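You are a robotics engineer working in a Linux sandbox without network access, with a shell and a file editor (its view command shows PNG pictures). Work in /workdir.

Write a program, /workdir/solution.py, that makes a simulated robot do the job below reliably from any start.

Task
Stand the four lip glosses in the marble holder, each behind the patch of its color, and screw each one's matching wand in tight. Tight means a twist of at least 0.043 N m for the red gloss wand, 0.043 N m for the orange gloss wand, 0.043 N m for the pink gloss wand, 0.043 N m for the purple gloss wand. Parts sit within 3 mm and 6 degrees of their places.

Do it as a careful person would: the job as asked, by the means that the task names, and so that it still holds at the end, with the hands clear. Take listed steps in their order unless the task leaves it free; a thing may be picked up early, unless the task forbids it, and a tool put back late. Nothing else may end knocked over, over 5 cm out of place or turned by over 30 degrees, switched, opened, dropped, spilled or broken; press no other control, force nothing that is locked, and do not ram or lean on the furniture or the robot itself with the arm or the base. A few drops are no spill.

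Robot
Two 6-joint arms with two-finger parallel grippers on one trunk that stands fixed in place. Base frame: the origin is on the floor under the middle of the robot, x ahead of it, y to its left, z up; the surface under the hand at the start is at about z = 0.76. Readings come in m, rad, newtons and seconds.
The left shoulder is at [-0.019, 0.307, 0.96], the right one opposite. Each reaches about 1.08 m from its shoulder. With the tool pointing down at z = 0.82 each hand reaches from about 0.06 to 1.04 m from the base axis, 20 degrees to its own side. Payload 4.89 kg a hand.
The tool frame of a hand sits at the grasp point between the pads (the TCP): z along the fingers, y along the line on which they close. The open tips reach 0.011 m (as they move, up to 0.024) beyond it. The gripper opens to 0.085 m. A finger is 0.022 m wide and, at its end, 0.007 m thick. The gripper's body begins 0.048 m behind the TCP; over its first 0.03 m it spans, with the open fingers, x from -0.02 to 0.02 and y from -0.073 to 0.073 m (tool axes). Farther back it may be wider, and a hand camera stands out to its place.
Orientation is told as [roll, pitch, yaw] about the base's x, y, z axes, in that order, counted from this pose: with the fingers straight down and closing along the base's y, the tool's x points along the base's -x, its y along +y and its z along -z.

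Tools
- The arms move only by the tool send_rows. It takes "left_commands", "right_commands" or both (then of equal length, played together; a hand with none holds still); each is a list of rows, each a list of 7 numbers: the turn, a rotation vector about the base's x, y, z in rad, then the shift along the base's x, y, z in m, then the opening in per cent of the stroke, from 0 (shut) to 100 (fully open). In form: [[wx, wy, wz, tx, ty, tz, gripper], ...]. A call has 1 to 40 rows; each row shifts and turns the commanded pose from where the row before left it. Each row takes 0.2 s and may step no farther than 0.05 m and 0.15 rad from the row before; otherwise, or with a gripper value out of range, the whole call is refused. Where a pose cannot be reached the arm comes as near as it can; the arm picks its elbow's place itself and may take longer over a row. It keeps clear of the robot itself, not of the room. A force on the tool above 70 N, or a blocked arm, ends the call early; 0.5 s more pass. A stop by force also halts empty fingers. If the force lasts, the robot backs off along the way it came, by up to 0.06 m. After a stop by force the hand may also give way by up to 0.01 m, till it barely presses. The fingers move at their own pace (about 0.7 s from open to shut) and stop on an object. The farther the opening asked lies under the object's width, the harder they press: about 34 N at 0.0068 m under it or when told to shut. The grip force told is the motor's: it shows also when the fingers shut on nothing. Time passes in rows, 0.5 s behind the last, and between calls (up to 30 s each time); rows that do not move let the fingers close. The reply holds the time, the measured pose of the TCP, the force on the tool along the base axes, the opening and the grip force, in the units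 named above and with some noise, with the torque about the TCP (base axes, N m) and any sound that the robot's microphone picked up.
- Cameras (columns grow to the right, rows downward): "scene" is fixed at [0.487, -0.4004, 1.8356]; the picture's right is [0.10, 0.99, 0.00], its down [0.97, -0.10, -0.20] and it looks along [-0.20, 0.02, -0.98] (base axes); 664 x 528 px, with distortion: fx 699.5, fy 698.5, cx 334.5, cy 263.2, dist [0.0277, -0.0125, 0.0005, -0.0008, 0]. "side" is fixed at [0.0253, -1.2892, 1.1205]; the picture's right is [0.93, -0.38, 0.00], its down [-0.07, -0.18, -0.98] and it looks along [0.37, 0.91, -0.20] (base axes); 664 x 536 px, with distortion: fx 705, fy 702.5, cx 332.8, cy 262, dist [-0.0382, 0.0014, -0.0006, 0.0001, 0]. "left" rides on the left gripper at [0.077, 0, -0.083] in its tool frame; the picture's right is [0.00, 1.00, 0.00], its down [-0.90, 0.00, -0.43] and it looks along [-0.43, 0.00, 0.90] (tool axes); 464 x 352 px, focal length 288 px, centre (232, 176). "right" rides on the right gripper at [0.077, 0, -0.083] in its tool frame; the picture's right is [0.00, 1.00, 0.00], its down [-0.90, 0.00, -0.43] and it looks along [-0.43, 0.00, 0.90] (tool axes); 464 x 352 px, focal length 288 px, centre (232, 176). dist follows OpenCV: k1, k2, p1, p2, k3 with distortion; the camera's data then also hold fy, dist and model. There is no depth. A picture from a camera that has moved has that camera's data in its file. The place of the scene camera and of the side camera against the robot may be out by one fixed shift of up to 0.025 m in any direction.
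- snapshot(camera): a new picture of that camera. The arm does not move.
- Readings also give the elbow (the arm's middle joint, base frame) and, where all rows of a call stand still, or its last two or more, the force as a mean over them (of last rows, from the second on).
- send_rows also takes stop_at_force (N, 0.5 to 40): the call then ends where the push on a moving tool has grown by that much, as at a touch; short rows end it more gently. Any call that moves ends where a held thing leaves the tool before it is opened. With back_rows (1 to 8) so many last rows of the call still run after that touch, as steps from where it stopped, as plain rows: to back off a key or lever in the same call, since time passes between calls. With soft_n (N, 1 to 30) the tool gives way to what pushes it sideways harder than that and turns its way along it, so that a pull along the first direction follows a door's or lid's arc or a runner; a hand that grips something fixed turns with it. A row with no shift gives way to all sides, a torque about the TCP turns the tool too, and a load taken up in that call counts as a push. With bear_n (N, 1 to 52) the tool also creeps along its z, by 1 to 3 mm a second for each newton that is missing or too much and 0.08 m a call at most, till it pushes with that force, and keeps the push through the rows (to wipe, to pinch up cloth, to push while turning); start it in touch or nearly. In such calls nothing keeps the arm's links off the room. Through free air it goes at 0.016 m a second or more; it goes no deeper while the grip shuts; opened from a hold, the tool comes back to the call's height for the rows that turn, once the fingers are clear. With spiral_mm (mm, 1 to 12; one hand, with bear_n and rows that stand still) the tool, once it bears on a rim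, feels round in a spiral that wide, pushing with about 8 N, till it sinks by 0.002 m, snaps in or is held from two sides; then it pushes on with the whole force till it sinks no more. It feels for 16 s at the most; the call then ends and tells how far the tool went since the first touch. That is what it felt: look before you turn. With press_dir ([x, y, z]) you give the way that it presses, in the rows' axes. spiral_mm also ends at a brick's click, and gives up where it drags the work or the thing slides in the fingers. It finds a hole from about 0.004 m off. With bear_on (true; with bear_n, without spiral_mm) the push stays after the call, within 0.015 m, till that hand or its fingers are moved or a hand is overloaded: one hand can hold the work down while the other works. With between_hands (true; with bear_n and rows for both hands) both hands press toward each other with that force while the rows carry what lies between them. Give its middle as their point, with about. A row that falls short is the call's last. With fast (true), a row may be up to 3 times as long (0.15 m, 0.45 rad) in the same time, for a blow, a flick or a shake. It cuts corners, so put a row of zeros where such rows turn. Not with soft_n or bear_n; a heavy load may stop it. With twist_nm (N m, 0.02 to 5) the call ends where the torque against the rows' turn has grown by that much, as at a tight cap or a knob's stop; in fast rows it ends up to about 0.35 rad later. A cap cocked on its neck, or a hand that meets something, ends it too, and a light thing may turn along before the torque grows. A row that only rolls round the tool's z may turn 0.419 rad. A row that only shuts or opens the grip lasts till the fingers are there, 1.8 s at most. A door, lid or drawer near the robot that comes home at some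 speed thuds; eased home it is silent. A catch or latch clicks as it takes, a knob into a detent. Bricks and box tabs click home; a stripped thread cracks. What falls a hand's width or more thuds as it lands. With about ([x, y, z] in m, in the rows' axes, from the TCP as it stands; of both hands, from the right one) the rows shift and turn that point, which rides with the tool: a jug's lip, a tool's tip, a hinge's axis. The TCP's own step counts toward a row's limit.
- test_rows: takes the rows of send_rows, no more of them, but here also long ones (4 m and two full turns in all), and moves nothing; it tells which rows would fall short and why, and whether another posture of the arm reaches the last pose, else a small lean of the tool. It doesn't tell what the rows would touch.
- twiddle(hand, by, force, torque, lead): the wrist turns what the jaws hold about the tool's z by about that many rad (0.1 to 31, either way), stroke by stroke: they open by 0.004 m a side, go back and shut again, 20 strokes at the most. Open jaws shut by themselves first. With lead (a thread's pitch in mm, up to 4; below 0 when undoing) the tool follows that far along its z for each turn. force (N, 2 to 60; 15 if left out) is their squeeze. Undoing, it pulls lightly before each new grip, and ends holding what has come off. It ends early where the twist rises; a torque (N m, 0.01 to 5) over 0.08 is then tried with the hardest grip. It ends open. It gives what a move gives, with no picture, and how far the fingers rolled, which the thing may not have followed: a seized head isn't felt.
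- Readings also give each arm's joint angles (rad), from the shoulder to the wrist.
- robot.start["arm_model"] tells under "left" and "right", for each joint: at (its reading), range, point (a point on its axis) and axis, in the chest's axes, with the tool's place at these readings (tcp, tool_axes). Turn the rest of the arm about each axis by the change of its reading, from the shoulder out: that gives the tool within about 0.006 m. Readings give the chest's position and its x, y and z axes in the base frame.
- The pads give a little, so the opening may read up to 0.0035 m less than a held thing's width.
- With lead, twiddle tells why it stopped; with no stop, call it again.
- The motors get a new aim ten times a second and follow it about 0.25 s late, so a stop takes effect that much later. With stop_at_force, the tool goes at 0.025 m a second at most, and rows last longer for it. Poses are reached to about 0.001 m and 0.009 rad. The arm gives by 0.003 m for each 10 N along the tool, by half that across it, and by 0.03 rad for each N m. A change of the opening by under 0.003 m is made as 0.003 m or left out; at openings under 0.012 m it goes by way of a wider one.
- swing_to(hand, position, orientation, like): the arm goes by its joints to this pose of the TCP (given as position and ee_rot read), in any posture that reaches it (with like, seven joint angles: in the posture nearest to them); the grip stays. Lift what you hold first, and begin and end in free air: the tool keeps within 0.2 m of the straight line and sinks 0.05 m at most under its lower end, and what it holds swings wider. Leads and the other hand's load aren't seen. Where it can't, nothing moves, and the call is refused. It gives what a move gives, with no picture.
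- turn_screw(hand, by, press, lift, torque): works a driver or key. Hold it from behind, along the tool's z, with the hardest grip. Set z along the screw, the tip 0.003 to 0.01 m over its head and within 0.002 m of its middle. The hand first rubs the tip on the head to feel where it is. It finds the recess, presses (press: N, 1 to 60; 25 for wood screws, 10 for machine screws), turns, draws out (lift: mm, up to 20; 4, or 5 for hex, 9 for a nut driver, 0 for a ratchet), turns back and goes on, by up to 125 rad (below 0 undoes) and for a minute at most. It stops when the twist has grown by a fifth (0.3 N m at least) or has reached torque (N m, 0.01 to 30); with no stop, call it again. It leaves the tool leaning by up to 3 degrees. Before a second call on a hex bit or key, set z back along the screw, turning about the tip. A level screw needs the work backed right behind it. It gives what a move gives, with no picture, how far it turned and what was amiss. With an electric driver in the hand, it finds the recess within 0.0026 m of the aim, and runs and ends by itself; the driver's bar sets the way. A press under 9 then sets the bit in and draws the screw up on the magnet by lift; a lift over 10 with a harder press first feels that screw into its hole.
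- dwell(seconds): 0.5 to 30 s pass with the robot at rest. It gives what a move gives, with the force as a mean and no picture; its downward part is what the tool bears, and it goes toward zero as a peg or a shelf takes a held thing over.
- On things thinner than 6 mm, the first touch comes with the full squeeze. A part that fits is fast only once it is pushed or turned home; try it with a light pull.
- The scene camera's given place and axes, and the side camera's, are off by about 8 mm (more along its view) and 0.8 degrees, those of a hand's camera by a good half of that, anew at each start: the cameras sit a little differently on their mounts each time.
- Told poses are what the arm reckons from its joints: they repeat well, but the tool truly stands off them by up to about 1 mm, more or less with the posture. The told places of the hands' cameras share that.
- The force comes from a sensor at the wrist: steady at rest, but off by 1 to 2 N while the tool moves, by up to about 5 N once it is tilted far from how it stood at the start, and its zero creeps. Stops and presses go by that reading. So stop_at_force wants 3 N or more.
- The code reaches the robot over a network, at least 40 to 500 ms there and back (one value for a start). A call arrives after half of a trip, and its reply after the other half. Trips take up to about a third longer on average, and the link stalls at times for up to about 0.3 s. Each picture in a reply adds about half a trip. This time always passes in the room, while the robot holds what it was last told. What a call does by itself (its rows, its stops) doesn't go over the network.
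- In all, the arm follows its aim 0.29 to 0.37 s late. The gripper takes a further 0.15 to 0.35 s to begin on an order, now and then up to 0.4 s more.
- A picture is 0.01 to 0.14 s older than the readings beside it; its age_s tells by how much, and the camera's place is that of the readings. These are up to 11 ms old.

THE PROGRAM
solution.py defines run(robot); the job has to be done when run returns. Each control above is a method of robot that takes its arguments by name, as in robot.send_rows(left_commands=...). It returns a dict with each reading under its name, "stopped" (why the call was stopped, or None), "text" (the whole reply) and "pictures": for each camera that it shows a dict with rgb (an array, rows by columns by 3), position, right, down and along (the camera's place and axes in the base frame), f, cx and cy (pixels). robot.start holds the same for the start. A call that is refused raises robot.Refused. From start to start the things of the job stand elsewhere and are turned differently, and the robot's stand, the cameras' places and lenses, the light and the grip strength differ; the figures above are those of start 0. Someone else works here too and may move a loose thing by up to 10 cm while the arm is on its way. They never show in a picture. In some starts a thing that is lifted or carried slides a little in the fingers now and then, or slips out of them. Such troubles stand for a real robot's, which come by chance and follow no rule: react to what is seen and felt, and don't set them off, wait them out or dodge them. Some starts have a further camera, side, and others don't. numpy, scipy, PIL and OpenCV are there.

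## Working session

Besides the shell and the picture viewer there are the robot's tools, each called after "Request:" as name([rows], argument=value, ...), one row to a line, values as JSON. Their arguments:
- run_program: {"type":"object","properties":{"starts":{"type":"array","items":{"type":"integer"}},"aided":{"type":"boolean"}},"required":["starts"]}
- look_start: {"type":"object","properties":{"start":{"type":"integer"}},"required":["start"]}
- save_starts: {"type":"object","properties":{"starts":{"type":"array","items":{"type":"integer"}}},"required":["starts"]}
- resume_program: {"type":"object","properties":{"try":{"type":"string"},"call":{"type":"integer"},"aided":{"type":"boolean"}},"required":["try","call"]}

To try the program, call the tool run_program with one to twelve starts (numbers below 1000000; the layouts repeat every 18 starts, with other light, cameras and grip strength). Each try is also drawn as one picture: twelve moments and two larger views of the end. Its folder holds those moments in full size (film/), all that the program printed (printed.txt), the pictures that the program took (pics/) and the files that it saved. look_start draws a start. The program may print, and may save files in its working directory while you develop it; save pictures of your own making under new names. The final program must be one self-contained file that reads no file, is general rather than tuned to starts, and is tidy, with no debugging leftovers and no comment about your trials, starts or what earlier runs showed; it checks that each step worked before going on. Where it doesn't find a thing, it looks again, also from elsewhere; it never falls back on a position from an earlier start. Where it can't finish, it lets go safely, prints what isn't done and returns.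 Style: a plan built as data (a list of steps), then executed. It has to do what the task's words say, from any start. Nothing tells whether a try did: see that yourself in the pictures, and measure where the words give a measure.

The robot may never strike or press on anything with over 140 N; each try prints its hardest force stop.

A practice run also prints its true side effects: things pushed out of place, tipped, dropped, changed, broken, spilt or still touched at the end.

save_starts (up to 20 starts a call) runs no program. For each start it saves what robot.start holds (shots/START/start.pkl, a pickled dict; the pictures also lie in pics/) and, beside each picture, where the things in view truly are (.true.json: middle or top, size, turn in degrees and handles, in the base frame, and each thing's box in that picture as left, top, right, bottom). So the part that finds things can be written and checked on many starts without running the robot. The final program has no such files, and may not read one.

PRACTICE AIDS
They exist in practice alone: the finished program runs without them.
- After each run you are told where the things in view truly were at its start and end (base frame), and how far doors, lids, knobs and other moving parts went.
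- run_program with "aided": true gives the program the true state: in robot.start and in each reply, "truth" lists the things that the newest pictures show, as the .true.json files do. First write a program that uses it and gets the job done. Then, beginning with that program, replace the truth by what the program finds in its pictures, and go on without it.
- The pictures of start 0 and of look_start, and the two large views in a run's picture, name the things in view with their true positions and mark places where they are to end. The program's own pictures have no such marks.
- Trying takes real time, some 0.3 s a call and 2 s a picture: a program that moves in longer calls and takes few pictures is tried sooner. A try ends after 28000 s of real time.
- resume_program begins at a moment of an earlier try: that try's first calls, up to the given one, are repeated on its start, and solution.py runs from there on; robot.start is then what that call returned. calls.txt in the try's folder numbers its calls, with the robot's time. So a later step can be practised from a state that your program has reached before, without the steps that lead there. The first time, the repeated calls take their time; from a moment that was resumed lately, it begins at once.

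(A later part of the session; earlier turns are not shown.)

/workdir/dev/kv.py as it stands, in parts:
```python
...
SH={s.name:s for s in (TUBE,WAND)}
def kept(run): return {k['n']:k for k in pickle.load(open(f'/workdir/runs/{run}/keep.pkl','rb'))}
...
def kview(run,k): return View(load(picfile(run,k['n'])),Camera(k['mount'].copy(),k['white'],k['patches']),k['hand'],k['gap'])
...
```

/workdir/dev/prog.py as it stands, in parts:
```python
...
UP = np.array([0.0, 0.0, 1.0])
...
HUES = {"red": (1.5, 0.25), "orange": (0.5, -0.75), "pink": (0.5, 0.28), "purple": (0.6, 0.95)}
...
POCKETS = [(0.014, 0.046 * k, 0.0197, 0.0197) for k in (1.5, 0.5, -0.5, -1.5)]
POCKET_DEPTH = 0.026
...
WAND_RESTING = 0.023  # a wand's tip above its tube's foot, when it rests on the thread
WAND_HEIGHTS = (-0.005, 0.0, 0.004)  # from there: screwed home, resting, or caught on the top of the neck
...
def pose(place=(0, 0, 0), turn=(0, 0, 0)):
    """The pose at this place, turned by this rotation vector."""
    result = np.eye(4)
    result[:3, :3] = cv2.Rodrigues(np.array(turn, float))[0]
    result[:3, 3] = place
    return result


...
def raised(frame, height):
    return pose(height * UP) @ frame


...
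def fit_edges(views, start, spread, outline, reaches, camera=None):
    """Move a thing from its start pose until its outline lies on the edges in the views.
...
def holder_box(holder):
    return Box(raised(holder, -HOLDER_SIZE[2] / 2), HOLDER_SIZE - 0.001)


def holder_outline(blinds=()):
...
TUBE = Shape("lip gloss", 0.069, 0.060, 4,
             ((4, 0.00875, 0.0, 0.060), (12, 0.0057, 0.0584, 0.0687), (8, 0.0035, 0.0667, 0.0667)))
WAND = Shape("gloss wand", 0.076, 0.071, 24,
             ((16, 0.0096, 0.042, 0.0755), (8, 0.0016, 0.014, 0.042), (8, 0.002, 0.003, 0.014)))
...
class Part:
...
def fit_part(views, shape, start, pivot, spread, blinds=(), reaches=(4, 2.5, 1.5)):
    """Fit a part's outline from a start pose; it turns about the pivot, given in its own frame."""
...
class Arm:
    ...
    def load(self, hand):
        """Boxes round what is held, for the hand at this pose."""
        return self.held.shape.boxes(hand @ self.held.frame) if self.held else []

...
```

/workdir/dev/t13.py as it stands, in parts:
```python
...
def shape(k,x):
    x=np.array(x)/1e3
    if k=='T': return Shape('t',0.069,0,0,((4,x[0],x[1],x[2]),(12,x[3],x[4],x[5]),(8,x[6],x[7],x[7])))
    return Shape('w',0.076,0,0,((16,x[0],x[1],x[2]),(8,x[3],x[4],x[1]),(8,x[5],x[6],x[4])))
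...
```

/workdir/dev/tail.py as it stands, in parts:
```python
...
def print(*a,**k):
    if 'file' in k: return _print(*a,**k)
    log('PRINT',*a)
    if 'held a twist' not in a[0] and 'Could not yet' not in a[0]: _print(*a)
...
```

Request:
run_program(starts=[2001,3107,4212,5319,6425,7530,8638,9744,10853,11960,13066,14173])

```text
start 2001: the program ran to its end; ended at 1393 s after 666 calls; force stops 0; side effects: none; picture: runs/027_start2001/film.png
truly, at the start (base frame, m): red lip gloss middle [0.685, 0.0, 0.794], turned 51.0 degrees; orange lip gloss middle [0.594, -0.153, 0.794], turned -60.0 degrees; pink lip gloss middle [0.661, 0.077, 0.794], turned 7.0 degrees; purple lip gloss middle [0.607, -0.193, 0.794], turned -56.0 degrees; red gloss wand middle [0.867, -0.336, 0.808], turned -66.0 degrees; orange gloss wand middle [0.79, -0.37, 0.808], turned -66.0 degrees; pink gloss wand middle [0.906, -0.319, 0.808], turned -66.0 degrees; purple gloss wand middle [0.829, -0.353, 0.808], turned -66.0 degrees; wand block middle [0.848, -0.344, 0.786], turned -66.0 degrees; marble holder middle [0.764, -0.141, 0.778], turned -45.0 degrees; face cloth middle [0.631, 0.347, 0.763], its own corners [[0.441, 0.335, 0.764], [0.635, 0.162, 0.763], [0.812, 0.356, 0.763], [0.619, 0.529, 0.765]], 100% lying open; brush washing bowl middle [0.806, 0.184, 0.786], turned -45.0 degrees
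truly, at the end (base frame, m): red lip gloss middle [0.725, -0.082, 0.805], turned 45.0 degrees; orange lip gloss middle [0.757, -0.115, 0.804], turned -136.0 degrees; pink lip gloss middle [0.79, -0.147, 0.805], turned 45.0 degrees; purple lip gloss middle [0.822, -0.18, 0.805], turned -45.0 degrees; red gloss wand middle [0.725, -0.082, 0.826], turned -66.0 degrees; orange gloss wand middle [0.757, -0.115, 0.826], turned -18.0 degrees; pink gloss wand middle [0.79, -0.147, 0.826], turned -22.0 degrees; purple gloss wand middle [0.822, -0.18, 0.826], turned -117.0 degrees
truly, parts that move: silver hair clip arm turns from 0 (shut) to 24 (open) degrees: -0 at the start, -0 to -0 on the way, -0 at the end; gold hair clip arm turns from 0 (shut) to 24 (open) degrees: -0 at the start, -0 to -0 on the way, -0 at the end; mirror light knob turns from 0 (shut) to 120 (open) degrees: 0 at the start, 0 to 0 on the way, 0 at the end; palette lid turns from 0 (shut) to 135 (open) degrees: -0 at the start, -0 to -0 on the way, -0 at the end; black hair clip arm turns from 0 (shut) to 24 (open) degrees: -0 at the start, -0 to -0 on the way, -0 at the end
stand the orange lip gloss behind its patch: no picture shows the orange lip gloss.
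Could not yet stand the orange lip gloss behind its patch: no picture shows the orange lip gloss.
Could not yet stand the orange lip gloss behind its patch: no picture shows the orange lip gloss.
Could not yet stand the orange lip gloss behind its patch: no picture shows the orange lip gloss.
Could not yet stand the orange lip gloss behind its patch: no picture shows the orange lip gloss.
Could not yet stand the orange lip gloss behind its patch: no picture shows the orange lip gloss.
Could not yet screw the orange gloss wand in tight: KeyError((Shape(name='lip gloss', length=0.069, grip_height=0.06, turns=4, prisms=((4, 0.00875, 0.0, 0.06), (12, 0.0057, 0.0584, 0.0687), (8, 0.0035, 0.0667, 0.0667))), 'orange')).
Could not yet screw the orange gloss wand in tight: KeyError((Shape(name='lip gloss', length=0.069, grip_height=0.06, turns=4, prisms=((4, 0.00875, 0.0, 0.06), (12, 0.0057, 0.0584, 0.0687), (8, 0.0035, 0.0667, 0.0667))), 'orange')).
Could not yet screw the orange gloss wand in tight: KeyError((Shape(name='lip gloss', length=0.069, grip_height=0.06, turns=4, prisms=((4, 0.00875, 0.0, 0.06), (12, 0.0057, 0.0584, 0.0687), (8, 0.0035, 0.0667, 0.0667))), 'orange')).
Could not yet screw the orange gloss wand in tight: KeyError((Shape(name='lip gloss', length=0.069, grip_height=0.06, turns=4, prisms=((4, 0.00875, 0.0, 0.06), (12, 0.0057, 0.0584, 0.0687), (8, 0.0035, 0.0667, 0.0667))), 'orange')).
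Could not yet screw the orange gloss wand in tight: KeyError((Shape(name='lip gloss', length=0.069, grip_height=0.06, turns=4, prisms=((4, 0.00875, 0.0, 0.06), (12, 0.0057, 0.0584, 0.0687), (8, 0.0035, 0.0667, 0.0667))), 'orange')).
Could not yet screw the orange gloss wand in tight: KeyError((Shape(name='lip gloss', length=0.069, grip_height=0.06, turns=4, prisms=((4, 0.00875, 0.0, 0.06), (12, 0.0057, 0.0584, 0.0687), (8, 0.0035, 0.0667, 0.0667))), 'orange')).
Could not yet screw the orange gloss wand in tight: KeyError((Shape(name='lip gloss', length=0.069, grip_height=0.06, turns=4, prisms=((4, 0.00875, 0.0, 0.06), (12, 0.0057, 0.0584, 0.0687), (8, 0.0035, 0.0667, 0.0667))), 'orange')).
The red gloss wand held a twist of 0.230 N m; 0.043 N m is asked.
The pink gloss wand held a twist of 0.150 N m; 0.043 N m is asked.
The purple gloss wand held a twist of 0.210 N m; 0.043 N m is asked.
Not done: stand the orange lip gloss behind its patch; screw the orange gloss wand in tight.

start 3107: the program ran to its end; ended at 671 s after 278 calls; force stops 0; side effects: none; picture: runs/027_start3107/film.png
truly, at the start (base frame, m): red lip gloss middle [0.672, 0.192, 0.794], turned -25.0 degrees; orange lip gloss middle [0.586, 0.042, 0.794], turned -52.0 degrees; pink lip gloss middle [0.659, 0.23, 0.794], turned -144.0 degrees; purple lip gloss middle [0.592, 0.23, 0.794], turned -160.0 degrees; red gloss wand middle [0.893, -0.071, 0.808], turned -67.0 degrees; orange gloss wand middle [0.816, -0.104, 0.808], turned -67.0 degrees; pink gloss wand middle [0.932, -0.055, 0.808], turned -67.0 degrees; purple gloss wand middle [0.855, -0.087, 0.808], turned -67.0 degrees; brush washing bowl middle [0.806, 0.396, 0.786], turned -45.0 degrees; face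 cloth middle [0.631, 0.559, 0.763], its own corners [[0.441, 0.547, 0.764], [0.634, 0.374, 0.763], [0.812, 0.568, 0.763], [0.618, 0.741, 0.765]], 100% lying open; silver hair clip arm middle [0.971, 0.385, 0.84], turned to -0.0 degrees (shut 0.0, open 24.0); hair clip middle [0.971, 0.385, 0.838], turned -51.0 degrees; wand block middle [0.874, -0.079, 0.786], turned -67.0 degrees; gold hair clip arm middle [0.986, 0.4, 0.84], turned to -0.0 degrees (shut 0.0, open 24.0); hair clip middle [0.986, 0.4, 0.838], turned -43.0 degrees; black hair clip arm middle [1.001, 0.415, 0.84], turned to -0.0 degrees (shut 0.0, open 24.0)
truly, at the end (base frame, m): red lip gloss middle [0.725, 0.13, 0.804], turned -46.0 degrees; orange lip gloss middle [0.757, 0.097, 0.805], turned -45.0 degrees; pink lip gloss middle [0.79, 0.065, 0.805], turned -135.0 degrees; purple lip gloss middle [0.822, 0.032, 0.805], turned -135.0 degrees; red gloss wand middle [0.725, 0.13, 0.826], turned -72.0 degrees; orange gloss wand middle [0.757, 0.097, 0.826], turned -95.0 degrees; pink gloss wand middle [0.79, 0.065, 0.826], turned -37.0 degrees; purple gloss wand middle [0.822, 0.032, 0.826], turned -41.0 degrees; face cloth middle [0.631, 0.559, 0.763], its own corners [[0.441, 0.547, 0.764], [0.634, 0.374, 0.763], [0.812, 0.568, 0.763], [0.618, 0.741, 0.765]], 100% lying open
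truly, parts that move: silver hair clip arm turns from 0 (shut) to 24 (open) degrees: -0 at the start, -0 to -0 on the way, -0 at the end; gold hair clip arm turns from 0 (shut) to 24 (open) degrees: -0 at the start, -0 to -0 on the way, -0 at the end; black hair clip arm turns from 0 (shut) to 24 (open) degrees: -0 at the start, -0 to -0 on the way, -0 at the end; mirror light knob turns from 0 (shut) to 120 (open) degrees: 0 at the start, 0 to 0 on the way, 0 at the end; mirror head turns from 0 (shut) to 180 (open) degrees: 0 at the start, 0 to 0 on the way, 0 at the end
Could not yet stand the purple lip gloss behind its patch: the lip gloss slipped out of the fingers.
The red gloss wand held a twist of 0.220 N m; 0.043 N m is asked.
The orange gloss wand held a twist of 0.130 N m; 0.043 N m is asked.
The pink gloss wand held a twist of 0.160 N m; 0.043 N m is asked.
The purple gloss wand held a twist of 0.120 N m; 0.043 N m is asked.
All steps are done.

start 4212: the program ran to its end; ended at 624 s after 246 calls; force stops 0; side effects: none; picture: runs/027_start4212/film.png
truly, at the start (base frame, m): red lip gloss middle [0.335, -0.418, 0.794], turned -49.0 degrees; orange lip gloss middle [0.362, -0.245, 0.794], turned -139.0 degrees; pink lip gloss middle [0.311, -0.26, 0.794], turned -93.0 degrees; purple lip gloss middle [0.4, -0.327, 0.794], turned -24.0 degrees; red gloss wand middle [0.42, -0.647, 0.808], turned -91.0 degrees; orange gloss wand middle [0.336, -0.644, 0.808], turned -91.0 degrees; pink gloss wand middle [0.462, -0.648, 0.808], turned -91.0 degrees; purple gloss wand middle [0.378, -0.645, 0.808], turned -91.0 degrees; face cloth middle [0.692, -0.051, 0.763], its own corners [[0.549, 0.075, 0.764], [0.563, -0.184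, 0.763], [0.826, -0.173, 0.763], [0.811, 0.086, 0.765]], 100% lying open; wand block middle [0.399, -0.646, 0.786], turned -91.0 degrees; swatch card middle [0.565, -1.01, 0.76], turned -84.0 degrees; brush washing bowl middle [0.7, -0.29, 0.786], turned -90.0 degrees; paper tissue middle [0.667, -0.917, 0.762], its own corners [[0.609, -0.852, 0.762], [0.581, -0.941, 0.76], [0.724, -0.986, 0.76], [0.752, -0.89, 0.76]], 99% lying open; palette lid middle [0.595, -1.115, 0.771], turned to -0.0 degrees (shut 0.0, open 135.0); eyeshadow palette middle [0.595, -1.115, 0.764], turned -35.0 degrees; mirror light knob middle [0.712, -0.821, 0.79], turned to 0.0 degrees (shut 0.0, open 120.0)
truly, at the end (base frame, m): red lip gloss middle [0.454, -0.421, 0.805], turned -90.0 degrees; orange lip gloss middle [0.454, -0.467, 0.805], turned 180.0 degrees; pink lip gloss middle [0.454, -0.513, 0.805], turned -90.0 degrees; purple lip gloss middle [0.454, -0.559, 0.805], turned 0.0 degrees; red gloss wand middle [0.454, -0.421, 0.826], turned -91.0 degrees; orange gloss wand middle [0.454, -0.467, 0.826], turned -47.0 degrees; pink gloss wand middle [0.454, -0.513, 0.826], turned -47.0 degrees; purple gloss wand middle [0.454, -0.559, 0.826], turned -92.0 degrees; wand block middle [0.399, -0.646, 0.786], turned -91.0 degrees
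truly, parts that move: palette lid turns from 0 (shut) to 135 (open) degrees: -0 at the start, -0 to -0 on the way, -0 at the end; mirror light knob turns from 0 (shut) to 120 (open) degrees: 0 at the start, 0 to 0 on the way, 0 at the end; silver hair clip arm turns from 0 (shut) to 24 (open) degrees: -0 at the start, -0 to -0 on the way, -0 at the end; gold hair clip arm turns from 0 (shut) to 24 (open) degrees: -0 at the start, -0 to -0 on the way, -0 at the end
The red gloss wand held a twist of 0.190 N m; 0.043 N m is asked.
The orange gloss wand held a twist of 0.190 N m; 0.043 N m is asked.
The pink gloss wand held a twist of 0.120 N m; 0.043 N m is asked.
The purple gloss wand held a twist of 0.180 N m; 0.043 N m is asked.
All steps are done.

start 5319: the program ran to its end; ended at 673 s after 241 calls; force stops 0; side effects: none; picture: runs/027_start5319/film.png
truly, at the start (base frame, m): red lip gloss middle [0.664, 0.032, 0.794], turned -61.0 degrees; orange lip gloss middle [0.516, 0.067, 0.794], turned -56.0 degrees; pink lip gloss middle [0.595, 0.123, 0.794], turned -31.0 degrees; purple lip gloss middle [0.588, -0.064, 0.794], turned -56.0 degrees; red gloss wand middle [0.884, -0.217, 0.808], turned -72.0 degrees; orange gloss wand middle [0.804, -0.243, 0.808], turned -72.0 degrees; pink gloss wand middle [0.924, -0.204, 0.808], turned -72.0 degrees; purple gloss wand middle [0.844, -0.23, 0.808], turned -72.0 degrees; brush washing bowl middle [0.806, 0.255, 0.786], turned -45.0 degrees; face cloth middle [0.631, 0.418, 0.763], its own corners [[0.441, 0.406, 0.764], [0.635, 0.233, 0.763], [0.812, 0.427, 0.763], [0.619, 0.6, 0.765]], 100% lying open; wand block middle [0.864, -0.224, 0.786], turned -72.0 degrees; marble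 holder middle [0.764, -0.07, 0.778], turned -45.0 degrees; silver hair clip arm middle [0.971, 0.244, 0.84], turned to -0.0 degrees (shut 0.0, open 24.0); hair clip middle [0.971, 0.244, 0.838], turned -51.0 degrees
truly, at the end (base frame, m): red lip gloss middle [0.725, -0.011, 0.805], turned -45.0 degrees; orange lip gloss middle [0.757, -0.044, 0.805], turned -45.0 degrees; pink lip gloss middle [0.789, -0.076, 0.805], turned -45.0 degrees; purple lip gloss middle [0.822, -0.109, 0.805], turned -45.0 degrees; red gloss wand middle [0.725, -0.011, 0.826], turned -70.0 degrees; orange gloss wand middle [0.757, -0.044, 0.826], turned -39.0 degrees; pink gloss wand middle [0.789, -0.076, 0.826], turned -40.0 degrees; purple gloss wand middle [0.822, -0.109, 0.826], turned -20.0 degrees; face cloth middle [0.631, 0.418, 0.763], its own corners [[0.441, 0.406, 0.764], [0.635, 0.233, 0.763], [0.812, 0.427, 0.763], [0.619, 0.6, 0.765]], 100% lying open
truly, parts that move: silver hair clip arm turns from 0 (shut) to 24 (open) degrees: -0 at the start, -0 to -0 on the way, -0 at the end; gold hair clip arm turns from 0 (shut) to 24 (open) degrees: -0 at the start, -0 to -0 on the way, -0 at the end; mirror head turns from 0 (shut) to 180 (open) degrees: 0 at the start, 0 to 0 on the way, 0 at the end; mirror light knob turns from 0 (shut) to 120 (open) degrees: 0 at the start, 0 to 0 on the way, 0 at the end
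The red gloss wand held a twist of 0.200 N m; 0.043 N m is asked.
The orange gloss wand held a twist of 0.130 N m; 0.043 N m is asked.
The pink gloss wand held a twist of 0.160 N m; 0.043 N m is asked.
The purple gloss wand held a twist of 0.140 N m; 0.043 N m is asked.
All steps are done.

start 6425: the program ran to its end; ended at 656 s after 251 calls; force stops 0; side effects: none; picture: runs/027_start6425/film.png
truly, at the start (base frame, m): red lip gloss middle [0.652, -0.106, 0.794], turned -51.0 degrees; orange lip gloss middle [0.558, 0.104, 0.794], turned -28.0 degrees; pink lip gloss middle [0.557, 0.011, 0.794], turned -41.0 degrees; purple lip gloss middle [0.606, -0.03, 0.794], turned -60.0 degrees; red gloss wand middle [0.878, -0.224, 0.808], turned -43.0 degrees; orange gloss wand middle [0.821, -0.285, 0.808], turned -43.0 degrees; pink gloss wand middle [0.907, -0.193, 0.808], turned -43.0 degrees; purple gloss wand middle [0.85, -0.254, 0.808], turned -43.0 degrees; marble holder middle [0.764, -0.071, 0.778], turned -45.0 degrees; wand block middle [0.864, -0.239, 0.786], turned -43.0 degrees; brush washing bowl middle [0.806, 0.255, 0.786], turned -45.0 degrees; face cloth middle [0.631, 0.417, 0.763], its own corners [[0.441, 0.406, 0.764], [0.635, 0.232, 0.763], [0.812, 0.426, 0.763], [0.619, 0.599, 0.765]], 100% lying open
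truly, at the end (base frame, m): red lip gloss middle [0.725, -0.012, 0.805], turned -45.0 degrees; orange lip gloss middle [0.757, -0.045, 0.804], turned -46.0 degrees; pink lip gloss middle [0.79, -0.078, 0.805], turned -45.0 degrees; purple lip gloss middle [0.822, -0.11, 0.805], turned -45.0 degrees; red gloss wand middle [0.725, -0.012, 0.826], turned -42.0 degrees; orange gloss wand middle [0.757, -0.045, 0.826], turned 3.0 degrees; pink gloss wand middle [0.79, -0.078, 0.826], turned 2.0 degrees; purple gloss wand middle [0.822, -0.11, 0.826], turned 10.0 degrees; face cloth middle [0.631, 0.417, 0.763], its own corners [[0.441, 0.406, 0.764], [0.635, 0.232, 0.763], [0.812, 0.426, 0.763], [0.619, 0.599, 0.765]], 100% lying open
truly, parts that move: silver hair clip arm turns from 0 (shut) to 24 (open) degrees: -0 at the start, -0 to -0 on the way, -0 at the end; gold hair clip arm turns from 0 (shut) to 24 (open) degrees: -0 at the start, -0 to -0 on the way, -0 at the end; mirror light knob turns from 0 (shut) to 120 (open) degrees: 0 at the start, 0 to 0 on the way, 0 at the end
The red gloss wand held a twist of 0.190 N m; 0.043 N m is asked.
The orange gloss wand held a twist of 0.210 N m; 0.043 N m is asked.
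The pink gloss wand held a twist of 0.190 N m; 0.043 N m is asked.
The purple gloss wand held a twist of 0.150 N m; 0.043 N m is asked.
All steps are done.

start 7530: the program ran to its end; ended at 648 s after 248 calls; force stops 0; side effects: none; picture: runs/027_start7530/film.png
truly, at the start (base frame, m): red lip gloss middle [0.505, -0.285, 0.794], turned -108.0 degrees; orange lip gloss middle [0.413, -0.394, 0.794], turned -70.0 degrees; pink lip gloss middle [0.622, -0.35, 0.794], turned 36.0 degrees; purple lip gloss middle [0.392, -0.319, 0.794], turned 72.0 degrees; red gloss wand middle [0.544, -0.644, 0.808], turned -97.0 degrees; orange gloss wand middle [0.461, -0.635, 0.808], turned -97.0 degrees; pink gloss wand middle [0.586, -0.649, 0.808], turned -97.0 degrees; purple gloss wand middle [0.502, -0.639, 0.808], turned -97.0 degrees; wand block middle [0.523, -0.642, 0.786], turned -97.0 degrees; marble holder middle [0.54, -0.49, 0.778], turned -90.0 degrees; face cloth middle [0.792, -0.052, 0.763], its own corners [[0.649, 0.075, 0.764], [0.663, -0.185, 0.763], [0.926, -0.173, 0.763], [0.911, 0.086, 0.765]], 100% lying open; bangle middle [0.76, -0.53, 0.765], turned -90.0 degrees; brush washing bowl middle [0.8, -0.29, 0.786], turned -90.0 degrees
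truly, at the end (base frame, m): red lip gloss middle [0.554, -0.421, 0.805], turned -90.0 degrees; orange lip gloss middle [0.554, -0.467, 0.805], turned -90.0 degrees; pink lip gloss middle [0.554, -0.513, 0.805], turned 0.0 degrees; purple lip gloss middle [0.554, -0.559, 0.805], turned 90.0 degrees; red gloss wand middle [0.554, -0.421, 0.826], turned -96.0 degrees; orange gloss wand middle [0.554, -0.467, 0.826], turned -51.0 degrees; pink gloss wand middle [0.554, -0.513, 0.826], turned -149.0 degrees; purple gloss wand middle [0.554, -0.559, 0.826], turned -46.0 degrees; wand block middle [0.523, -0.642, 0.786], turned -97.0 degrees
truly, parts that move: mirror light knob turns from 0 (shut) to 120 (open) degrees: 0 at the start, 0 to 0 on the way, 0 at the end; silver hair clip arm turns from 0 (shut) to 24 (open) degrees: -0 at the start, -0 to -0 on the way, -0 at the end; gold hair clip arm turns from 0 (shut) to 24 (open) degrees: -0 at the start, -0 to -0 on the way, -0 at the end
The red gloss wand held a twist of 0.170 N m; 0.043 N m is asked.
The orange gloss wand held a twist of 0.150 N m; 0.043 N m is asked.
The pink gloss wand held a twist of 0.140 N m; 0.043 N m is asked.
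The purple gloss wand held a twist of 0.160 N m; 0.043 N m is asked.
All steps are done.

start 8638: the program ran to its end; ended at 644 s after 246 calls; force stops 0; side effects: none; picture: runs/027_start8638/film.png
truly, at the start (base frame, m): red lip gloss middle [0.471, -0.354, 0.794], turned -93.0 degrees; orange lip gloss middle [0.513, -0.308, 0.794], turned -121.0 degrees; pink lip gloss middle [0.476, -0.291, 0.794], turned -87.0 degrees; purple lip gloss middle [0.365, -0.367, 0.794], turned -174.0 degrees; red gloss wand middle [0.499, -0.721, 0.808], turned -71.0 degrees; orange gloss wand middle [0.419, -0.749, 0.808], turned -71.0 degrees; pink gloss wand middle [0.538, -0.708, 0.808], turned -71.0 degrees; purple gloss wand middle [0.459, -0.735, 0.808], turned -71.0 degrees; marble holder middle [0.49, -0.49, 0.778], turned -90.0 degrees; wand block middle [0.479, -0.728, 0.786], turned -71.0 degrees
truly, at the end (base frame, m): red lip gloss middle [0.504, -0.421, 0.805], turned -91.0 degrees; orange lip gloss middle [0.504, -0.467, 0.805], turned -90.0 degrees; pink lip gloss middle [0.504, -0.513, 0.805], turned -90.0 degrees; purple lip gloss middle [0.504, -0.559, 0.805], turned 180.0 degrees; red gloss wand middle [0.504, -0.421, 0.826], turned -71.0 degrees; orange gloss wand middle [0.504, -0.467, 0.826], turned -25.0 degrees; pink gloss wand middle [0.504, -0.513, 0.826], turned -25.0 degrees; purple gloss wand middle [0.504, -0.559, 0.826], turned -121.0 degrees; wand block middle [0.479, -0.728, 0.786], turned -71.0 degrees
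truly, parts that move: silver hair clip arm turns from 0 (shut) to 24 (open) degrees: -0 at the start, -0 to -0 on the way, -0 at the end; gold hair clip arm turns from 0 (shut) to 24 (open) degrees: -0 at the start, -0 to -0 on the way, -0 at the end; mirror light knob turns from 0 (shut) to 120 (open) degrees: 0 at the start, 0 to 0 on the way, 0 at the end
The red gloss wand held a twist of 0.200 N m; 0.043 N m is asked.
The orange gloss wand held a twist of 0.170 N m; 0.043 N m is asked.
The pink gloss wand held a twist of 0.190 N m; 0.043 N m is asked.
The purple gloss wand held a twist of 0.180 N m; 0.043 N m is asked.
All steps are done.

start 9744: the program ran to its end; ended at 590 s after 243 calls; force stops 0; side effects: none; picture: runs/027_start9744/film.png
truly, at the start (base frame, m): red lip gloss middle [0.505, -0.285, 0.794], turned -108.0 degrees; orange lip gloss middle [0.413, -0.394, 0.794], turned -70.0 degrees; pink lip gloss middle [0.622, -0.35, 0.794], turned 36.0 degrees; purple lip gloss middle [0.392, -0.319, 0.794], turned 72.0 degrees; red gloss wand middle [0.544, -0.644, 0.808], turned -97.0 degrees; orange gloss wand middle [0.461, -0.635, 0.808], turned -97.0 degrees; pink gloss wand middle [0.586, -0.649, 0.808], turned -97.0 degrees; purple gloss wand middle [0.502, -0.639, 0.808], turned -97.0 degrees; marble holder middle [0.54, -0.49, 0.778], turned -90.0 degrees; wand block middle [0.523, -0.642, 0.786], turned -97.0 degrees; face cloth middle [0.792, -0.052, 0.763], its own corners [[0.649, 0.075, 0.764], [0.663, -0.185, 0.763], [0.926, -0.173, 0.763], [0.911, 0.086, 0.765]], 100% lying open; bangle middle [0.76, -0.53, 0.765], turned -90.0 degrees
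truly, at the end (base frame, m): red lip gloss middle [0.554, -0.421, 0.805], turned -90.0 degrees; orange lip gloss middle [0.554, -0.467, 0.805], turned -90.0 degrees; pink lip gloss middle [0.554, -0.513, 0.805], turned 0.0 degrees; purple lip gloss middle [0.554, -0.559, 0.805], turned 90.0 degrees; red gloss wand middle [0.554, -0.421, 0.826], turned -102.0 degrees; orange gloss wand middle [0.554, -0.467, 0.826], turned -53.0 degrees; pink gloss wand middle [0.554, -0.513, 0.826], turned -142.0 degrees; purple gloss wand middle [0.554, -0.559, 0.826], turned -131.0 degrees; wand block middle [0.523, -0.642, 0.786], turned -97.0 degrees
truly, parts that move: mirror light knob turns from 0 (shut) to 120 (open) degrees: 0 at the start, 0 to 0 on the way, 0 at the end; silver hair clip arm turns from 0 (shut) to 24 (open) degrees: -0 at the start, -0 to -0 on the way, -0 at the end; gold hair clip arm turns from 0 (shut) to 24 (open) degrees: -0 at the start, -0 to -0 on the way, -0 at the end
The red gloss wand held a twist of 0.210 N m; 0.043 N m is asked.
The orange gloss wand held a twist of 0.160 N m; 0.043 N m is asked.
The pink gloss wand held a twist of 0.120 N m; 0.043 N m is asked.
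The purple gloss wand held a twist of 0.220 N m; 0.043 N m is asked.
All steps are done.

start 10853: the program ran to its end; ended at 615 s after 244 calls; force stops 0; side effects: none; picture: runs/027_start10853/film.png
truly, at the start (base frame, m): red lip gloss middle [0.652, -0.106, 0.794], turned -51.0 degrees; orange lip gloss middle [0.558, 0.104, 0.794], turned -28.0 degrees; pink lip gloss middle [0.557, 0.011, 0.794], turned -41.0 degrees; purple lip gloss middle [0.606, -0.029, 0.794], turned -60.0 degrees; red gloss wand middle [0.879, -0.223, 0.808], turned -43.0 degrees; orange gloss wand middle [0.821, -0.285, 0.808], turned -43.0 degrees; pink gloss wand middle [0.907, -0.193, 0.808], turned -43.0 degrees; purple gloss wand middle [0.85, -0.254, 0.808], turned -43.0 degrees; brush washing bowl middle [0.806, 0.255, 0.786], turned -45.0 degrees; face cloth middle [0.631, 0.418, 0.763], its own corners [[0.441, 0.406, 0.764], [0.635, 0.233, 0.763], [0.812, 0.427, 0.763], [0.619, 0.6, 0.765]], 100% lying open; wand block middle [0.864, -0.239, 0.786], turned -43.0 degrees; marble holder middle [0.764, -0.07, 0.778], turned -45.0 degrees; silver hair clip arm middle [0.971, 0.244, 0.84], turned to -0.0 degrees (shut 0.0, open 24.0); hair clip middle [0.971, 0.244, 0.838], turned -51.0 degrees; gold hair clip arm middle [0.986, 0.259, 0.84], turned to -0.0 degrees (shut 0.0, open 24.0); hair clip middle [0.986, 0.258, 0.838], turned -43.0 degrees
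truly, at the end (base frame, m): red lip gloss middle [0.725, -0.011, 0.805], turned -45.0 degrees; orange lip gloss middle [0.757, -0.044, 0.805], turned -45.0 degrees; pink lip gloss middle [0.79, -0.077, 0.805], turned -45.0 degrees; purple lip gloss middle [0.822, -0.109, 0.805], turned -45.0 degrees; red gloss wand middle [0.725, -0.011, 0.826], turned -44.0 degrees; orange gloss wand middle [0.757, -0.044, 0.826], turned 6.0 degrees; pink gloss wand middle [0.79, -0.077, 0.826], turned -5.0 degrees; purple gloss wand middle [0.822, -0.109, 0.826], turned 10.0 degrees; face cloth middle [0.631, 0.418, 0.763], its own corners [[0.441, 0.406, 0.764], [0.635, 0.233, 0.763], [0.812, 0.427, 0.763], [0.619, 0.6, 0.765]], 100% lying open
truly, parts that move: silver hair clip arm turns from 0 (shut) to 24 (open) degrees: -0 at the start, -0 to -0 on the way, -0 at the end; gold hair clip arm turns from 0 (shut) to 24 (open) degrees: -0 at the start, -0 to -0 on the way, -0 at the end; mirror light knob turns from 0 (shut) to 120 (open) degrees: 0 at the start, 0 to 0 on the way, 0 at the end
The red gloss wand held a twist of 0.180 N m; 0.043 N m is asked.
The orange gloss wand held a twist of 0.140 N m; 0.043 N m is asked.
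The pink gloss wand held a twist of 0.210 N m; 0.043 N m is asked.
The purple gloss wand held a twist of 0.200 N m; 0.043 N m is asked.
All steps are done.

start 11960: the program ran to its end; ended at 703 s after 273 calls; force stops 0; side effects: none; picture: runs/027_start11960/film.png
truly, at the start (base frame, m): red lip gloss middle [0.514, -0.307, 0.794], turned -80.0 degrees; orange lip gloss middle [0.448, -0.379, 0.794], turned 26.0 degrees; pink lip gloss middle [0.623, -0.408, 0.794], turned 34.0 degrees; purple lip gloss middle [0.584, -0.28, 0.794], turned -75.0 degrees; red gloss wand middle [0.564, -0.684, 0.808], turned -93.0 degrees; orange gloss wand middle [0.48, -0.679, 0.808], turned -93.0 degrees; pink gloss wand middle [0.606, -0.686, 0.808], turned -93.0 degrees; purple gloss wand middle [0.522, -0.682, 0.808], turned -93.0 degrees; wand block middle [0.543, -0.683, 0.786], turned -93.0 degrees; face cloth middle [0.792, -0.051, 0.763], its own corners [[0.649, 0.075, 0.764], [0.663, -0.184, 0.763], [0.926, -0.173, 0.763], [0.911, 0.086, 0.765]], 100% lying open
truly, at the end (base frame, m): red lip gloss middle [0.553, -0.421, 0.805], turned -90.0 degrees; orange lip gloss middle [0.553, -0.467, 0.805], turned 0.0 degrees; pink lip gloss middle [0.554, -0.513, 0.805], turned 0.0 degrees; purple lip gloss middle [0.554, -0.559, 0.805], turned -90.0 degrees; red gloss wand middle [0.553, -0.421, 0.826], turned -92.0 degrees; orange gloss wand middle [0.553, -0.467, 0.826], turned -123.0 degrees; pink gloss wand middle [0.554, -0.513, 0.826], turned -47.0 degrees; purple gloss wand middle [0.554, -0.559, 0.826], turned -42.0 degrees; wand block middle [0.543, -0.683, 0.786], turned -93.0 degrees
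truly, parts that move: mirror light knob turns from 0 (shut) to 120 (open) degrees: 0 at the start, 0 to 0 on the way, 0 at the end; silver hair clip arm turns from 0 (shut) to 24 (open) degrees: -0 at the start, -0 to -0 on the way, -0 at the end; gold hair clip arm turns from 0 (shut) to 24 (open) degrees: -0 at the start, -0 to -0 on the way, -0 at the end
The red gloss wand held a twist of 0.220 N m; 0.043 N m is asked.
The orange gloss wand held a twist of 0.200 N m; 0.043 N m is asked.
The pink gloss wand held a twist of 0.190 N m; 0.043 N m is asked.
The purple gloss wand held a twist of 0.170 N m; 0.043 N m is asked.
All steps are done.

start 13066: the program ran to its end; ended at 618 s after 252 calls; force stops 0; side effects: none; picture: runs/027_start13066/film.png
truly, at the start (base frame, m): red lip gloss middle [0.471, -0.354, 0.794], turned -93.0 degrees; orange lip gloss middle [0.513, -0.308, 0.794], turned -121.0 degrees; pink lip gloss middle [0.476, -0.291, 0.794], turned -87.0 degrees; purple lip gloss middle [0.365, -0.367, 0.794], turned -174.0 degrees; red gloss wand middle [0.499, -0.721, 0.808], turned -71.0 degrees; orange gloss wand middle [0.42, -0.749, 0.808], turned -71.0 degrees; pink gloss wand middle [0.539, -0.708, 0.808], turned -71.0 degrees; purple gloss wand middle [0.459, -0.735, 0.808], turned -71.0 degrees; wand block middle [0.479, -0.728, 0.786], turned -71.0 degrees; face cloth middle [0.742, -0.051, 0.763], its own corners [[0.599, 0.075, 0.764], [0.613, -0.184, 0.763], [0.876, -0.173, 0.763], [0.861, 0.086, 0.765]], 100% lying open; swatch card middle [0.615, -1.01, 0.76], turned -84.0 degrees; brush washing bowl middle [0.75, -0.29, 0.786], turned -90.0 degrees; palette lid middle [0.645, -1.115, 0.771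], turned to -0.0 degrees (shut 0.0, open 135.0); eyeshadow palette middle [0.645, -1.115, 0.764], turned -35.0 degrees; paper tissue middle [0.717, -0.917, 0.762], its own corners [[0.659, -0.852, 0.762], [0.631, -0.941, 0.76], [0.774, -0.986, 0.76], [0.802, -0.89, 0.76]], 99% lying open
truly, at the end (base frame, m): red lip gloss middle [0.504, -0.421, 0.805], turned -90.0 degrees; orange lip gloss middle [0.504, -0.467, 0.804], turned -91.0 degrees; pink lip gloss middle [0.504, -0.513, 0.805], turned -90.0 degrees; purple lip gloss middle [0.504, -0.559, 0.804], turned 180.0 degrees; red gloss wand middle [0.504, -0.421, 0.826], turned -70.0 degrees; orange gloss wand middle [0.504, -0.467, 0.826], turned -27.0 degrees; pink gloss wand middle [0.504, -0.513, 0.826], turned -27.0 degrees; purple gloss wand middle [0.504, -0.559, 0.826], turned -21.0 degrees; wand block middle [0.479, -0.728, 0.786], turned -71.0 degrees
truly, parts that move: palette lid turns from 0 (shut) to 135 (open) degrees: -0 at the start, -0 to -0 on the way, -0 at the end; silver hair clip arm turns from 0 (shut) to 24 (open) degrees: -0 at the start, -0 to -0 on the way, -0 at the end; gold hair clip arm turns from 0 (shut) to 24 (open) degrees: -0 at the start, -0 to -0 on the way, -0 at the end; mirror light knob turns from 0 (shut) to 120 (open) degrees: 0 at the start, 0 to 0 on the way, 0 at the end
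The red gloss wand held a twist of 0.220 N m; 0.043 N m is asked.
The orange gloss wand held a twist of 0.200 N m; 0.043 N m is asked.
The pink gloss wand held a twist of 0.230 N m; 0.043 N m is asked.
The purple gloss wand held a twist of 0.130 N m; 0.043 N m is asked.
All steps are done.

start 14173: the program ran to its end; ended at 656 s after 305 calls; force stops 0; side effects: none; picture: runs/027_start14173/film.png
truly, at the start (base frame, m): red lip gloss middle [0.491, -0.335, 0.794], turned -104.0 degrees; orange lip gloss middle [0.409, -0.253, 0.794], turned 152.0 degrees; pink lip gloss middle [0.513, -0.273, 0.794], turned 73.0 degrees; purple lip gloss middle [0.332, -0.451, 0.794], turned -107.0 degrees; red gloss wand middle [0.458, -0.728, 0.808], turned -96.0 degrees; orange gloss wand middle [0.374, -0.72, 0.808], turned -96.0 degrees; pink gloss wand middle [0.499, -0.732, 0.808], turned -96.0 degrees; purple gloss wand middle [0.416, -0.724, 0.808], turned -96.0 degrees; face cloth middle [0.742, -0.052, 0.763], its own corners [[0.599, 0.075, 0.764], [0.613, -0.184, 0.763], [0.876, -0.173, 0.763], [0.861, 0.086, 0.765]], 100% lying open; wand block middle [0.437, -0.726, 0.786], turned -96.0 degrees; brush washing bowl middle [0.75, -0.29, 0.786], turned -90.0 degrees
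truly, at the end (base frame, m): red lip gloss middle [0.503, -0.421, 0.805], turned -90.0 degrees; orange lip gloss middle [0.503, -0.467, 0.805], turned -180.0 degrees; pink lip gloss middle [0.503, -0.513, 0.805], turned 90.0 degrees; purple lip gloss middle [0.504, -0.559, 0.805], turned -1.0 degrees; red gloss wand middle [0.503, -0.421, 0.826], turned -97.0 degrees; orange gloss wand middle [0.503, -0.467, 0.826], turned -52.0 degrees; pink gloss wand middle [0.503, -0.513, 0.826], turned -52.0 degrees; purple gloss wand middle [0.504, -0.559, 0.826], turned -45.0 degrees; wand block middle [0.437, -0.726, 0.786], turned -96.0 degrees
truly, parts that move: silver hair clip arm turns from 0 (shut) to 24 (open) degrees: -0 at the start, -0 to -0 on the way, -0 at the end; gold hair clip arm turns from 0 (shut) to 24 (open) degrees: -0 at the start, -0 to -0 on the way, -0 at the end; mirror light knob turns from 0 (shut) to 120 (open) degrees: 0 at the start, 0 to 0 on the way, 0 at the end; palette lid turns from 0 (shut) to 135 (open) degrees: -0 at the start, -0 to -0 on the way, -0 at the end
Could not yet stand the purple lip gloss behind its patch: the lip gloss meets the rim and does not go in.
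The red gloss wand held a twist of 0.180 N m; 0.043 N m is asked.
The orange gloss wand held a twist of 0.150 N m; 0.043 N m is asked.
The pink gloss wand held a twist of 0.120 N m; 0.043 N m is asked.
The purple gloss wand held a twist of 0.190 N m; 0.043 N m is asked.
All steps are done.
```

```bash
cd /workdir; md5sum solution.py dev/prog.py; uniq -c runs/027_start2001/printed.txt | cut -c1-170; echo; head -3 runs/027_start2001/calls.txt | cut -c1-200; grep -n "twiddle" runs/027_start2001/calls.txt | cut -c1-160; ls runs/027_start2001/pics | wc -l; ls runs/027_start2001/pics | head -4
```

```text
b6c009058584ba4e1933b4230531461e  solution.py
b6c009058584ba4e1933b4230531461e  dev/prog.py
      1 Could not yet stand the purple lip gloss behind its patch: the lip gloss slipped out of the fingers.
      1 The orange lip gloss does not show in its place.
      7 Could not yet stand the orange lip gloss behind its patch: no picture shows the orange lip gloss.
      7 Could not yet screw the orange gloss wand in tight: KeyError((Shape(name='lip gloss', length=0.069, grip_height=0.06, turns=4, prisms=((4, 0.00875, 0.0, 0.06), (1
      1 The red gloss wand held a twist of 0.230 N m; 0.043 N m is asked.
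      1 The pink gloss wand held a twist of 0.150 N m; 0.043 N m is asked.
      1 The purple gloss wand held a twist of 0.210 N m; 0.043 N m is asked.
      1 Not done: stand the orange lip gloss behind its patch; screw the orange gloss wand in tight.

1 3.3 s send_rows
2 3.4 s snapshot
3 6.8 s send_rows
150:150 291.6 s twiddle
179:179 385.9 s twiddle
211:211 482.6 s twiddle
242:242 581.9 s twiddle
532
000_left.json
000_left.png
000_right.json
000_right.png
```

```bash
cd /workdir; sed -n 240,262p runs/027_start2001/calls.txt | tr '\n' ';'; echo; awk '$1<=256 && /snapshot/' runs/027_start2001/calls.txt | wc -l; ls runs/027_start2001/pics | grep png | sed -n '70,84p' | tr '\n' ' '; echo; cat dev/kv.py | head -40; echo ----; grep -h -A12 "look over" runs/026_*/log.txt runs/024_*/log.txt | grep "refit lip" | awk '{print $(NF-3)}' | sort -n | head -12 | tr '\n' ' '
```

```text
240 527.5 s send_rows;241 530.3 s send_rows;242 581.9 s twiddle;243 584.2 s send_rows;244 585.5 s send_rows;245 586.9 s send_rows;246 588.2 s send_rows;247 589.5 s send_rows;248 590.8 s send_rows;249 592.1 s send_rows;250 593.1 s send_rows;251 594.6 s send_rows;252 595.9 s send_rows;253 597.0 s send_rows;254 602.1 s send_rows;255 602.2 s snapshot;256 604.6 s send_rows;257 604.7 s snapshot;258 607.8 s send_rows;259 607.9 s snapshot;260 611.7 s send_rows;261 611.7 s snapshot;262 614.9 s send_rows;
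71
264_right.png 267_right.png 269_right.png 274_right.png 276_right.png 293_right.png 295_right.png 297_right.png 299_right.png 302_right.png 304_right.png 306_right.png 308_right.png 310_right.png 312_right.png 
from prog import *; from io_ import *
import os
SH={s.name:s for s in (TUBE,WAND)}
def kept(run): return {k['n']:k for k in pickle.load(open(f'/workdir/runs/{run}/keep.pkl','rb'))}
def picfile(run,n):
    fs=sorted(glob.glob(f'/workdir/runs/{run}/pics/*.png'),key=lambda f:int(os.path.basename(f).split('_')[0])); fs=[f for f in fs if not os.path.basename(f).startswith('000_')]
    return fs[n-1]
def kview(run,k): return View(load(picfile(run,k['n'])),Camera(k['mount'].copy(),k['white'],k['patches']),k['hand'],k['gap'])
def overlay(v,parts,S=4,box=None,extra=(),H=None):
    im=cv2.resize(np.clip(v.rgb[:,:,::-1],0,255).astype(np.uint8),None,fx=S,fy=S,interpolation=cv2.INTER_CUBIC)
    segs=[carry(p.frame,p.shape.outline(extra)(v,p.frame)) for p in parts]
    if H is not None: segs.append(carry(H,holder_outline([b for p in parts for b in p.boxes])(v,H)))
    for k,sg in enumerate(segs):
        for a,b in (v.project(sg)+0.5)*S: cv2.line(im,tuple(a.astype(int)),tuple(b.astype(int)),[(0,255,0),(255,255,0),(0,255,255),(255,0,255)][k%4],1)
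    if box: im=im[box[1]*S:box[3]*S,box[0]*S:box[2]*S]
    return im
----
0.46 0.51 0.54 0.54 0.57 0.58 0.59 0.59 0.59 0.59 0.59 0.59 
```

```bash
cd /workdir; ls runs/027_start2001/pics | grep png | sort -n | tr '\n' ' ' | cut -c1-1300; python3 - <<'F'
import cv2,glob,os
fs=sorted(glob.glob('/workdir/runs/027_start2001/pics/*_right.png'),key=lambda f:int(os.path.basename(f).split('_')[0]))
import json
for f in fs[66:76]:
    j=json.load(open(f[:-4]+'.json')); print(os.path.basename(f),[round(x,3) for x in j['position']],[round(x,2) for x in j['along']])
F
```

```text
000_left.png 000_right.png 000_scene.png 000_side.png 002_scene.png 004_right.png 007_right.png 009_right.png 012_right.png 015_right.png 017_right.png 020_right.png 022_right.png 025_right.png 027_right.png 030_right.png 032_right.png 035_right.png 037_right.png 040_right.png 042_right.png 044_right.png 047_right.png 049_right.png 055_right.png 059_right.png 065_right.png 068_right.png 074_right.png 078_right.png 084_right.png 087_right.png 093_right.png 096_right.png 102_right.png 104_right.png 114_right.png 116_right.png 119_right.png 121_right.png 123_right.png 129_right.png 132_right.png 138_right.png 140_right.png 143_right.png 145_right.png 147_right.png 150_right.png 152_right.png 154_right.png 156_right.png 159_right.png 164_right.png 168_right.png 173_right.png 175_right.png 192_right.png 197_right.png 200_right.png 206_right.png 208_right.png 224_right.png 230_right.png 233_right.png 235_right.png 240_right.png 242_right.png 258_right.png 264_right.png 267_right.png 269_right.png 274_right.png 276_right.png 293_right.png 295_right.png 297_right.png 299_right.png 302_right.png 304_right.png 306_right.png 308_right.png 310_right.png 312_right.png 314_right.png 316_right.png 318_right.png 321_right.png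 323_right.png 325_right.png 327_right.png 329_right.png 331_right.png 
267_right.png [0.743, -0.173, 1.001] [0.43, -0.06, -0.9]
269_right.png [0.741, -0.174, 1.001] [0.43, -0.04, -0.9]
274_right.png [0.742, -0.176, 0.993] [0.43, -0.03, -0.9]
276_right.png [0.818, -0.259, 1.003] [0.01, 0.43, -0.9]
293_right.png [0.682, -0.223, 1.028] [0.45, 0.45, -0.77]
295_right.png [0.733, -0.138, 1.147] [0.17, 0.17, -0.97]
297_right.png [0.769, -0.232, 1.128] [-0.06, 0.47, -0.88]
299_right.png [0.734, -0.136, 1.133] [0.34, 0.25, -0.9]
302_right.png [0.83, -0.201, 1.128] [-0.06, 0.47, -0.88]
304_right.png [0.642, -0.265, 1.147] [0.17, 0.18, -0.97]
```

```bash
cd /workdir; python3 - <<'F'
import cv2
im=cv2.imread('/workdir/runs/027_start2001/pics/293_right.png')
cv2.imwrite('/workdir/dev/z.png',cv2.resize(im[40:260,80:400],None,fx=3.2,fy=3.2,interpolation=cv2.INTER_CUBIC))
F
```

```text
(no output)
```

View /workdir/dev/z.png

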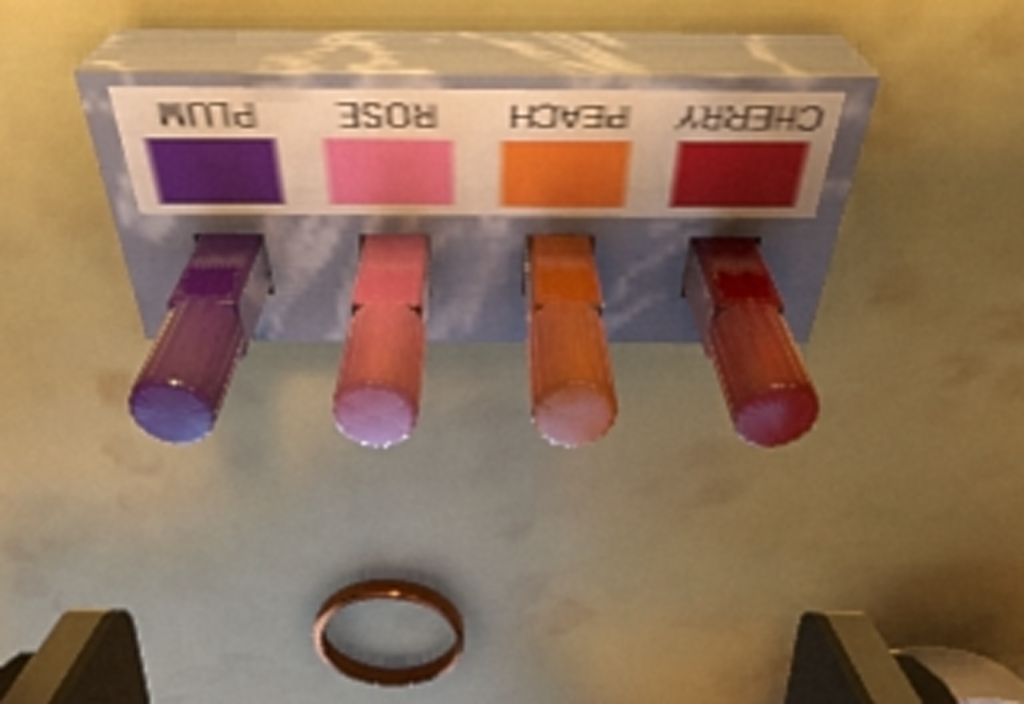

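```bash
cd /workdir/dev; cat > lo.py <<'F'
from kv import *
rows=[]
for run in sorted(os.path.basename(r) for r in glob.glob('/workdir/runs/02[46]_*')):
    K=kept(run); k=K[max(K)]; v=kview(run,k); H=k['holder']
    H,_=fit_edges([v],H,[0.003,0.003,0,0,0,0.02],holder_outline([b for (s,c),f in k['placed'].items() for b in Part(SH[s],H@f).boxes]),(6,3,1.5))
    for i,c in enumerate(HUES):
        out=[]
        for home in (False,True):
            parts=[]
            for j in range(4):
                t=H@pose((*POCKETS[j][:2],-POCKET_DEPTH)); parts+=[Part(TUBE,t),Part(WAND,raised(t,WAND_RESTING-0.005*home))]
            for p in parts[2*i:2*i+2]:
                bl=[holder_box(H)]+[b for q in parts if q is not p for b in q.boxes]
                hs=(0,) if p.shape is TUBE or home else WAND_HEIGHTS
                out.append(max(fit_part([v],p.shape,raised(p.frame,h),pose(p.shape.middle*UP),[0.002,0.002,0,0,0,0.1*(p.shape is TUBE)],bl,(6,3,1.5)).support for h in hs))
        rows.append(out)
rows=np.array(rows)
for n,col in zip(('tube, wand resting','wand','tube, wand home','wand home'),rows.T): print(n,np.round(np.percentile(col,[0,2,10,50,100]),2))
F
python3 lo.py; cd ..; python3 - <<'F'
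import glob,os,json
fs=sorted(glob.glob('/workdir/runs/027_start14173/pics/*_right.png'),key=lambda f:int(os.path.basename(f).split('_')[0]))
for f in fs[30:56]:
    j=json.load(open(f[:-4]+'.json')); print(os.path.basename(f)[:3],[round(x,4) for x in j['position']],[round(x,2) for x in j['along']])
F
```

```text
tube, wand resting [0.47 0.56 0.6  0.71 0.88]
wand [0.61 0.66 0.68 0.75 0.86]
tube, wand home [0.57 0.59 0.65 0.75 0.96]
wand home [0.61 0.63 0.67 0.75 0.86]
103 [0.4274, -0.5117, 1.0] [0.43, -0.0, -0.9]
107 [0.4253, -0.511, 0.9459] [0.43, -0.0, -0.9]
112 [0.4257, -0.5109, 0.994] [0.43, -0.0, -0.9]
115 [0.2716, -0.4295, 0.9694] [0.27, -0.09, -0.96]
121 [0.4409, -0.5567, 1.0106] [0.29, -0.0, -0.96]
124 [0.4377, -0.5578, 0.9571] [0.3, -0.0, -0.96]
128 [0.4388, -0.5574, 0.9556] [0.29, -0.0, -0.96]
146 [0.4363, -0.5573, 0.9559] [0.29, -0.0, -0.96]
148 [0.4375, -0.5576, 0.9558] [0.29, -0.0, -0.96]
173 [0.3345, -0.4494, 1.012] [0.17, -0.0, -0.99]
175 [0.2676, -0.4495, 0.9811] [0.54, -0.0, -0.84]
178 [0.2711, -0.43, 0.9704] [0.27, -0.08, -0.96]
183 [0.5023, -0.62, 1.0103] [0.0, 0.29, -0.96]
187 [0.5013, -0.6224, 0.9585] [0.01, 0.29, -0.96]
191 [0.501, -0.6223, 0.9566] [0.01, 0.29, -0.96]
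197 [0.5007, -0.6222, 1.0054] [0.01, 0.29, -0.96]
199 [0.4979, -0.7313, 1.0223] [0.16, -0.0, -0.99]
201 [0.4292, -0.7291, 1.0076] [0.54, -0.02, -0.84]
203 [0.4563, -0.7265, 1.0215] [0.16, -0.0, -0.99]
206 [0.3887, -0.7234, 1.0087] [0.53, -0.02, -0.85]
208 [0.4142, -0.7222, 1.0215] [0.16, -0.0, -0.99]
210 [0.3466, -0.7194, 1.0077] [0.54, -0.02, -0.84]
212 [0.3729, -0.7175, 1.0223] [0.16, -0.01, -0.99]
214 [0.3057, -0.7156, 1.0083] [0.53, -0.01, -0.85]
217 [0.3802, -0.7257, 0.9706] [0.43, -0.0, -0.9]
222 [0.4286, -0.418, 1.0144] [0.43, -0.01, -0.9]
```

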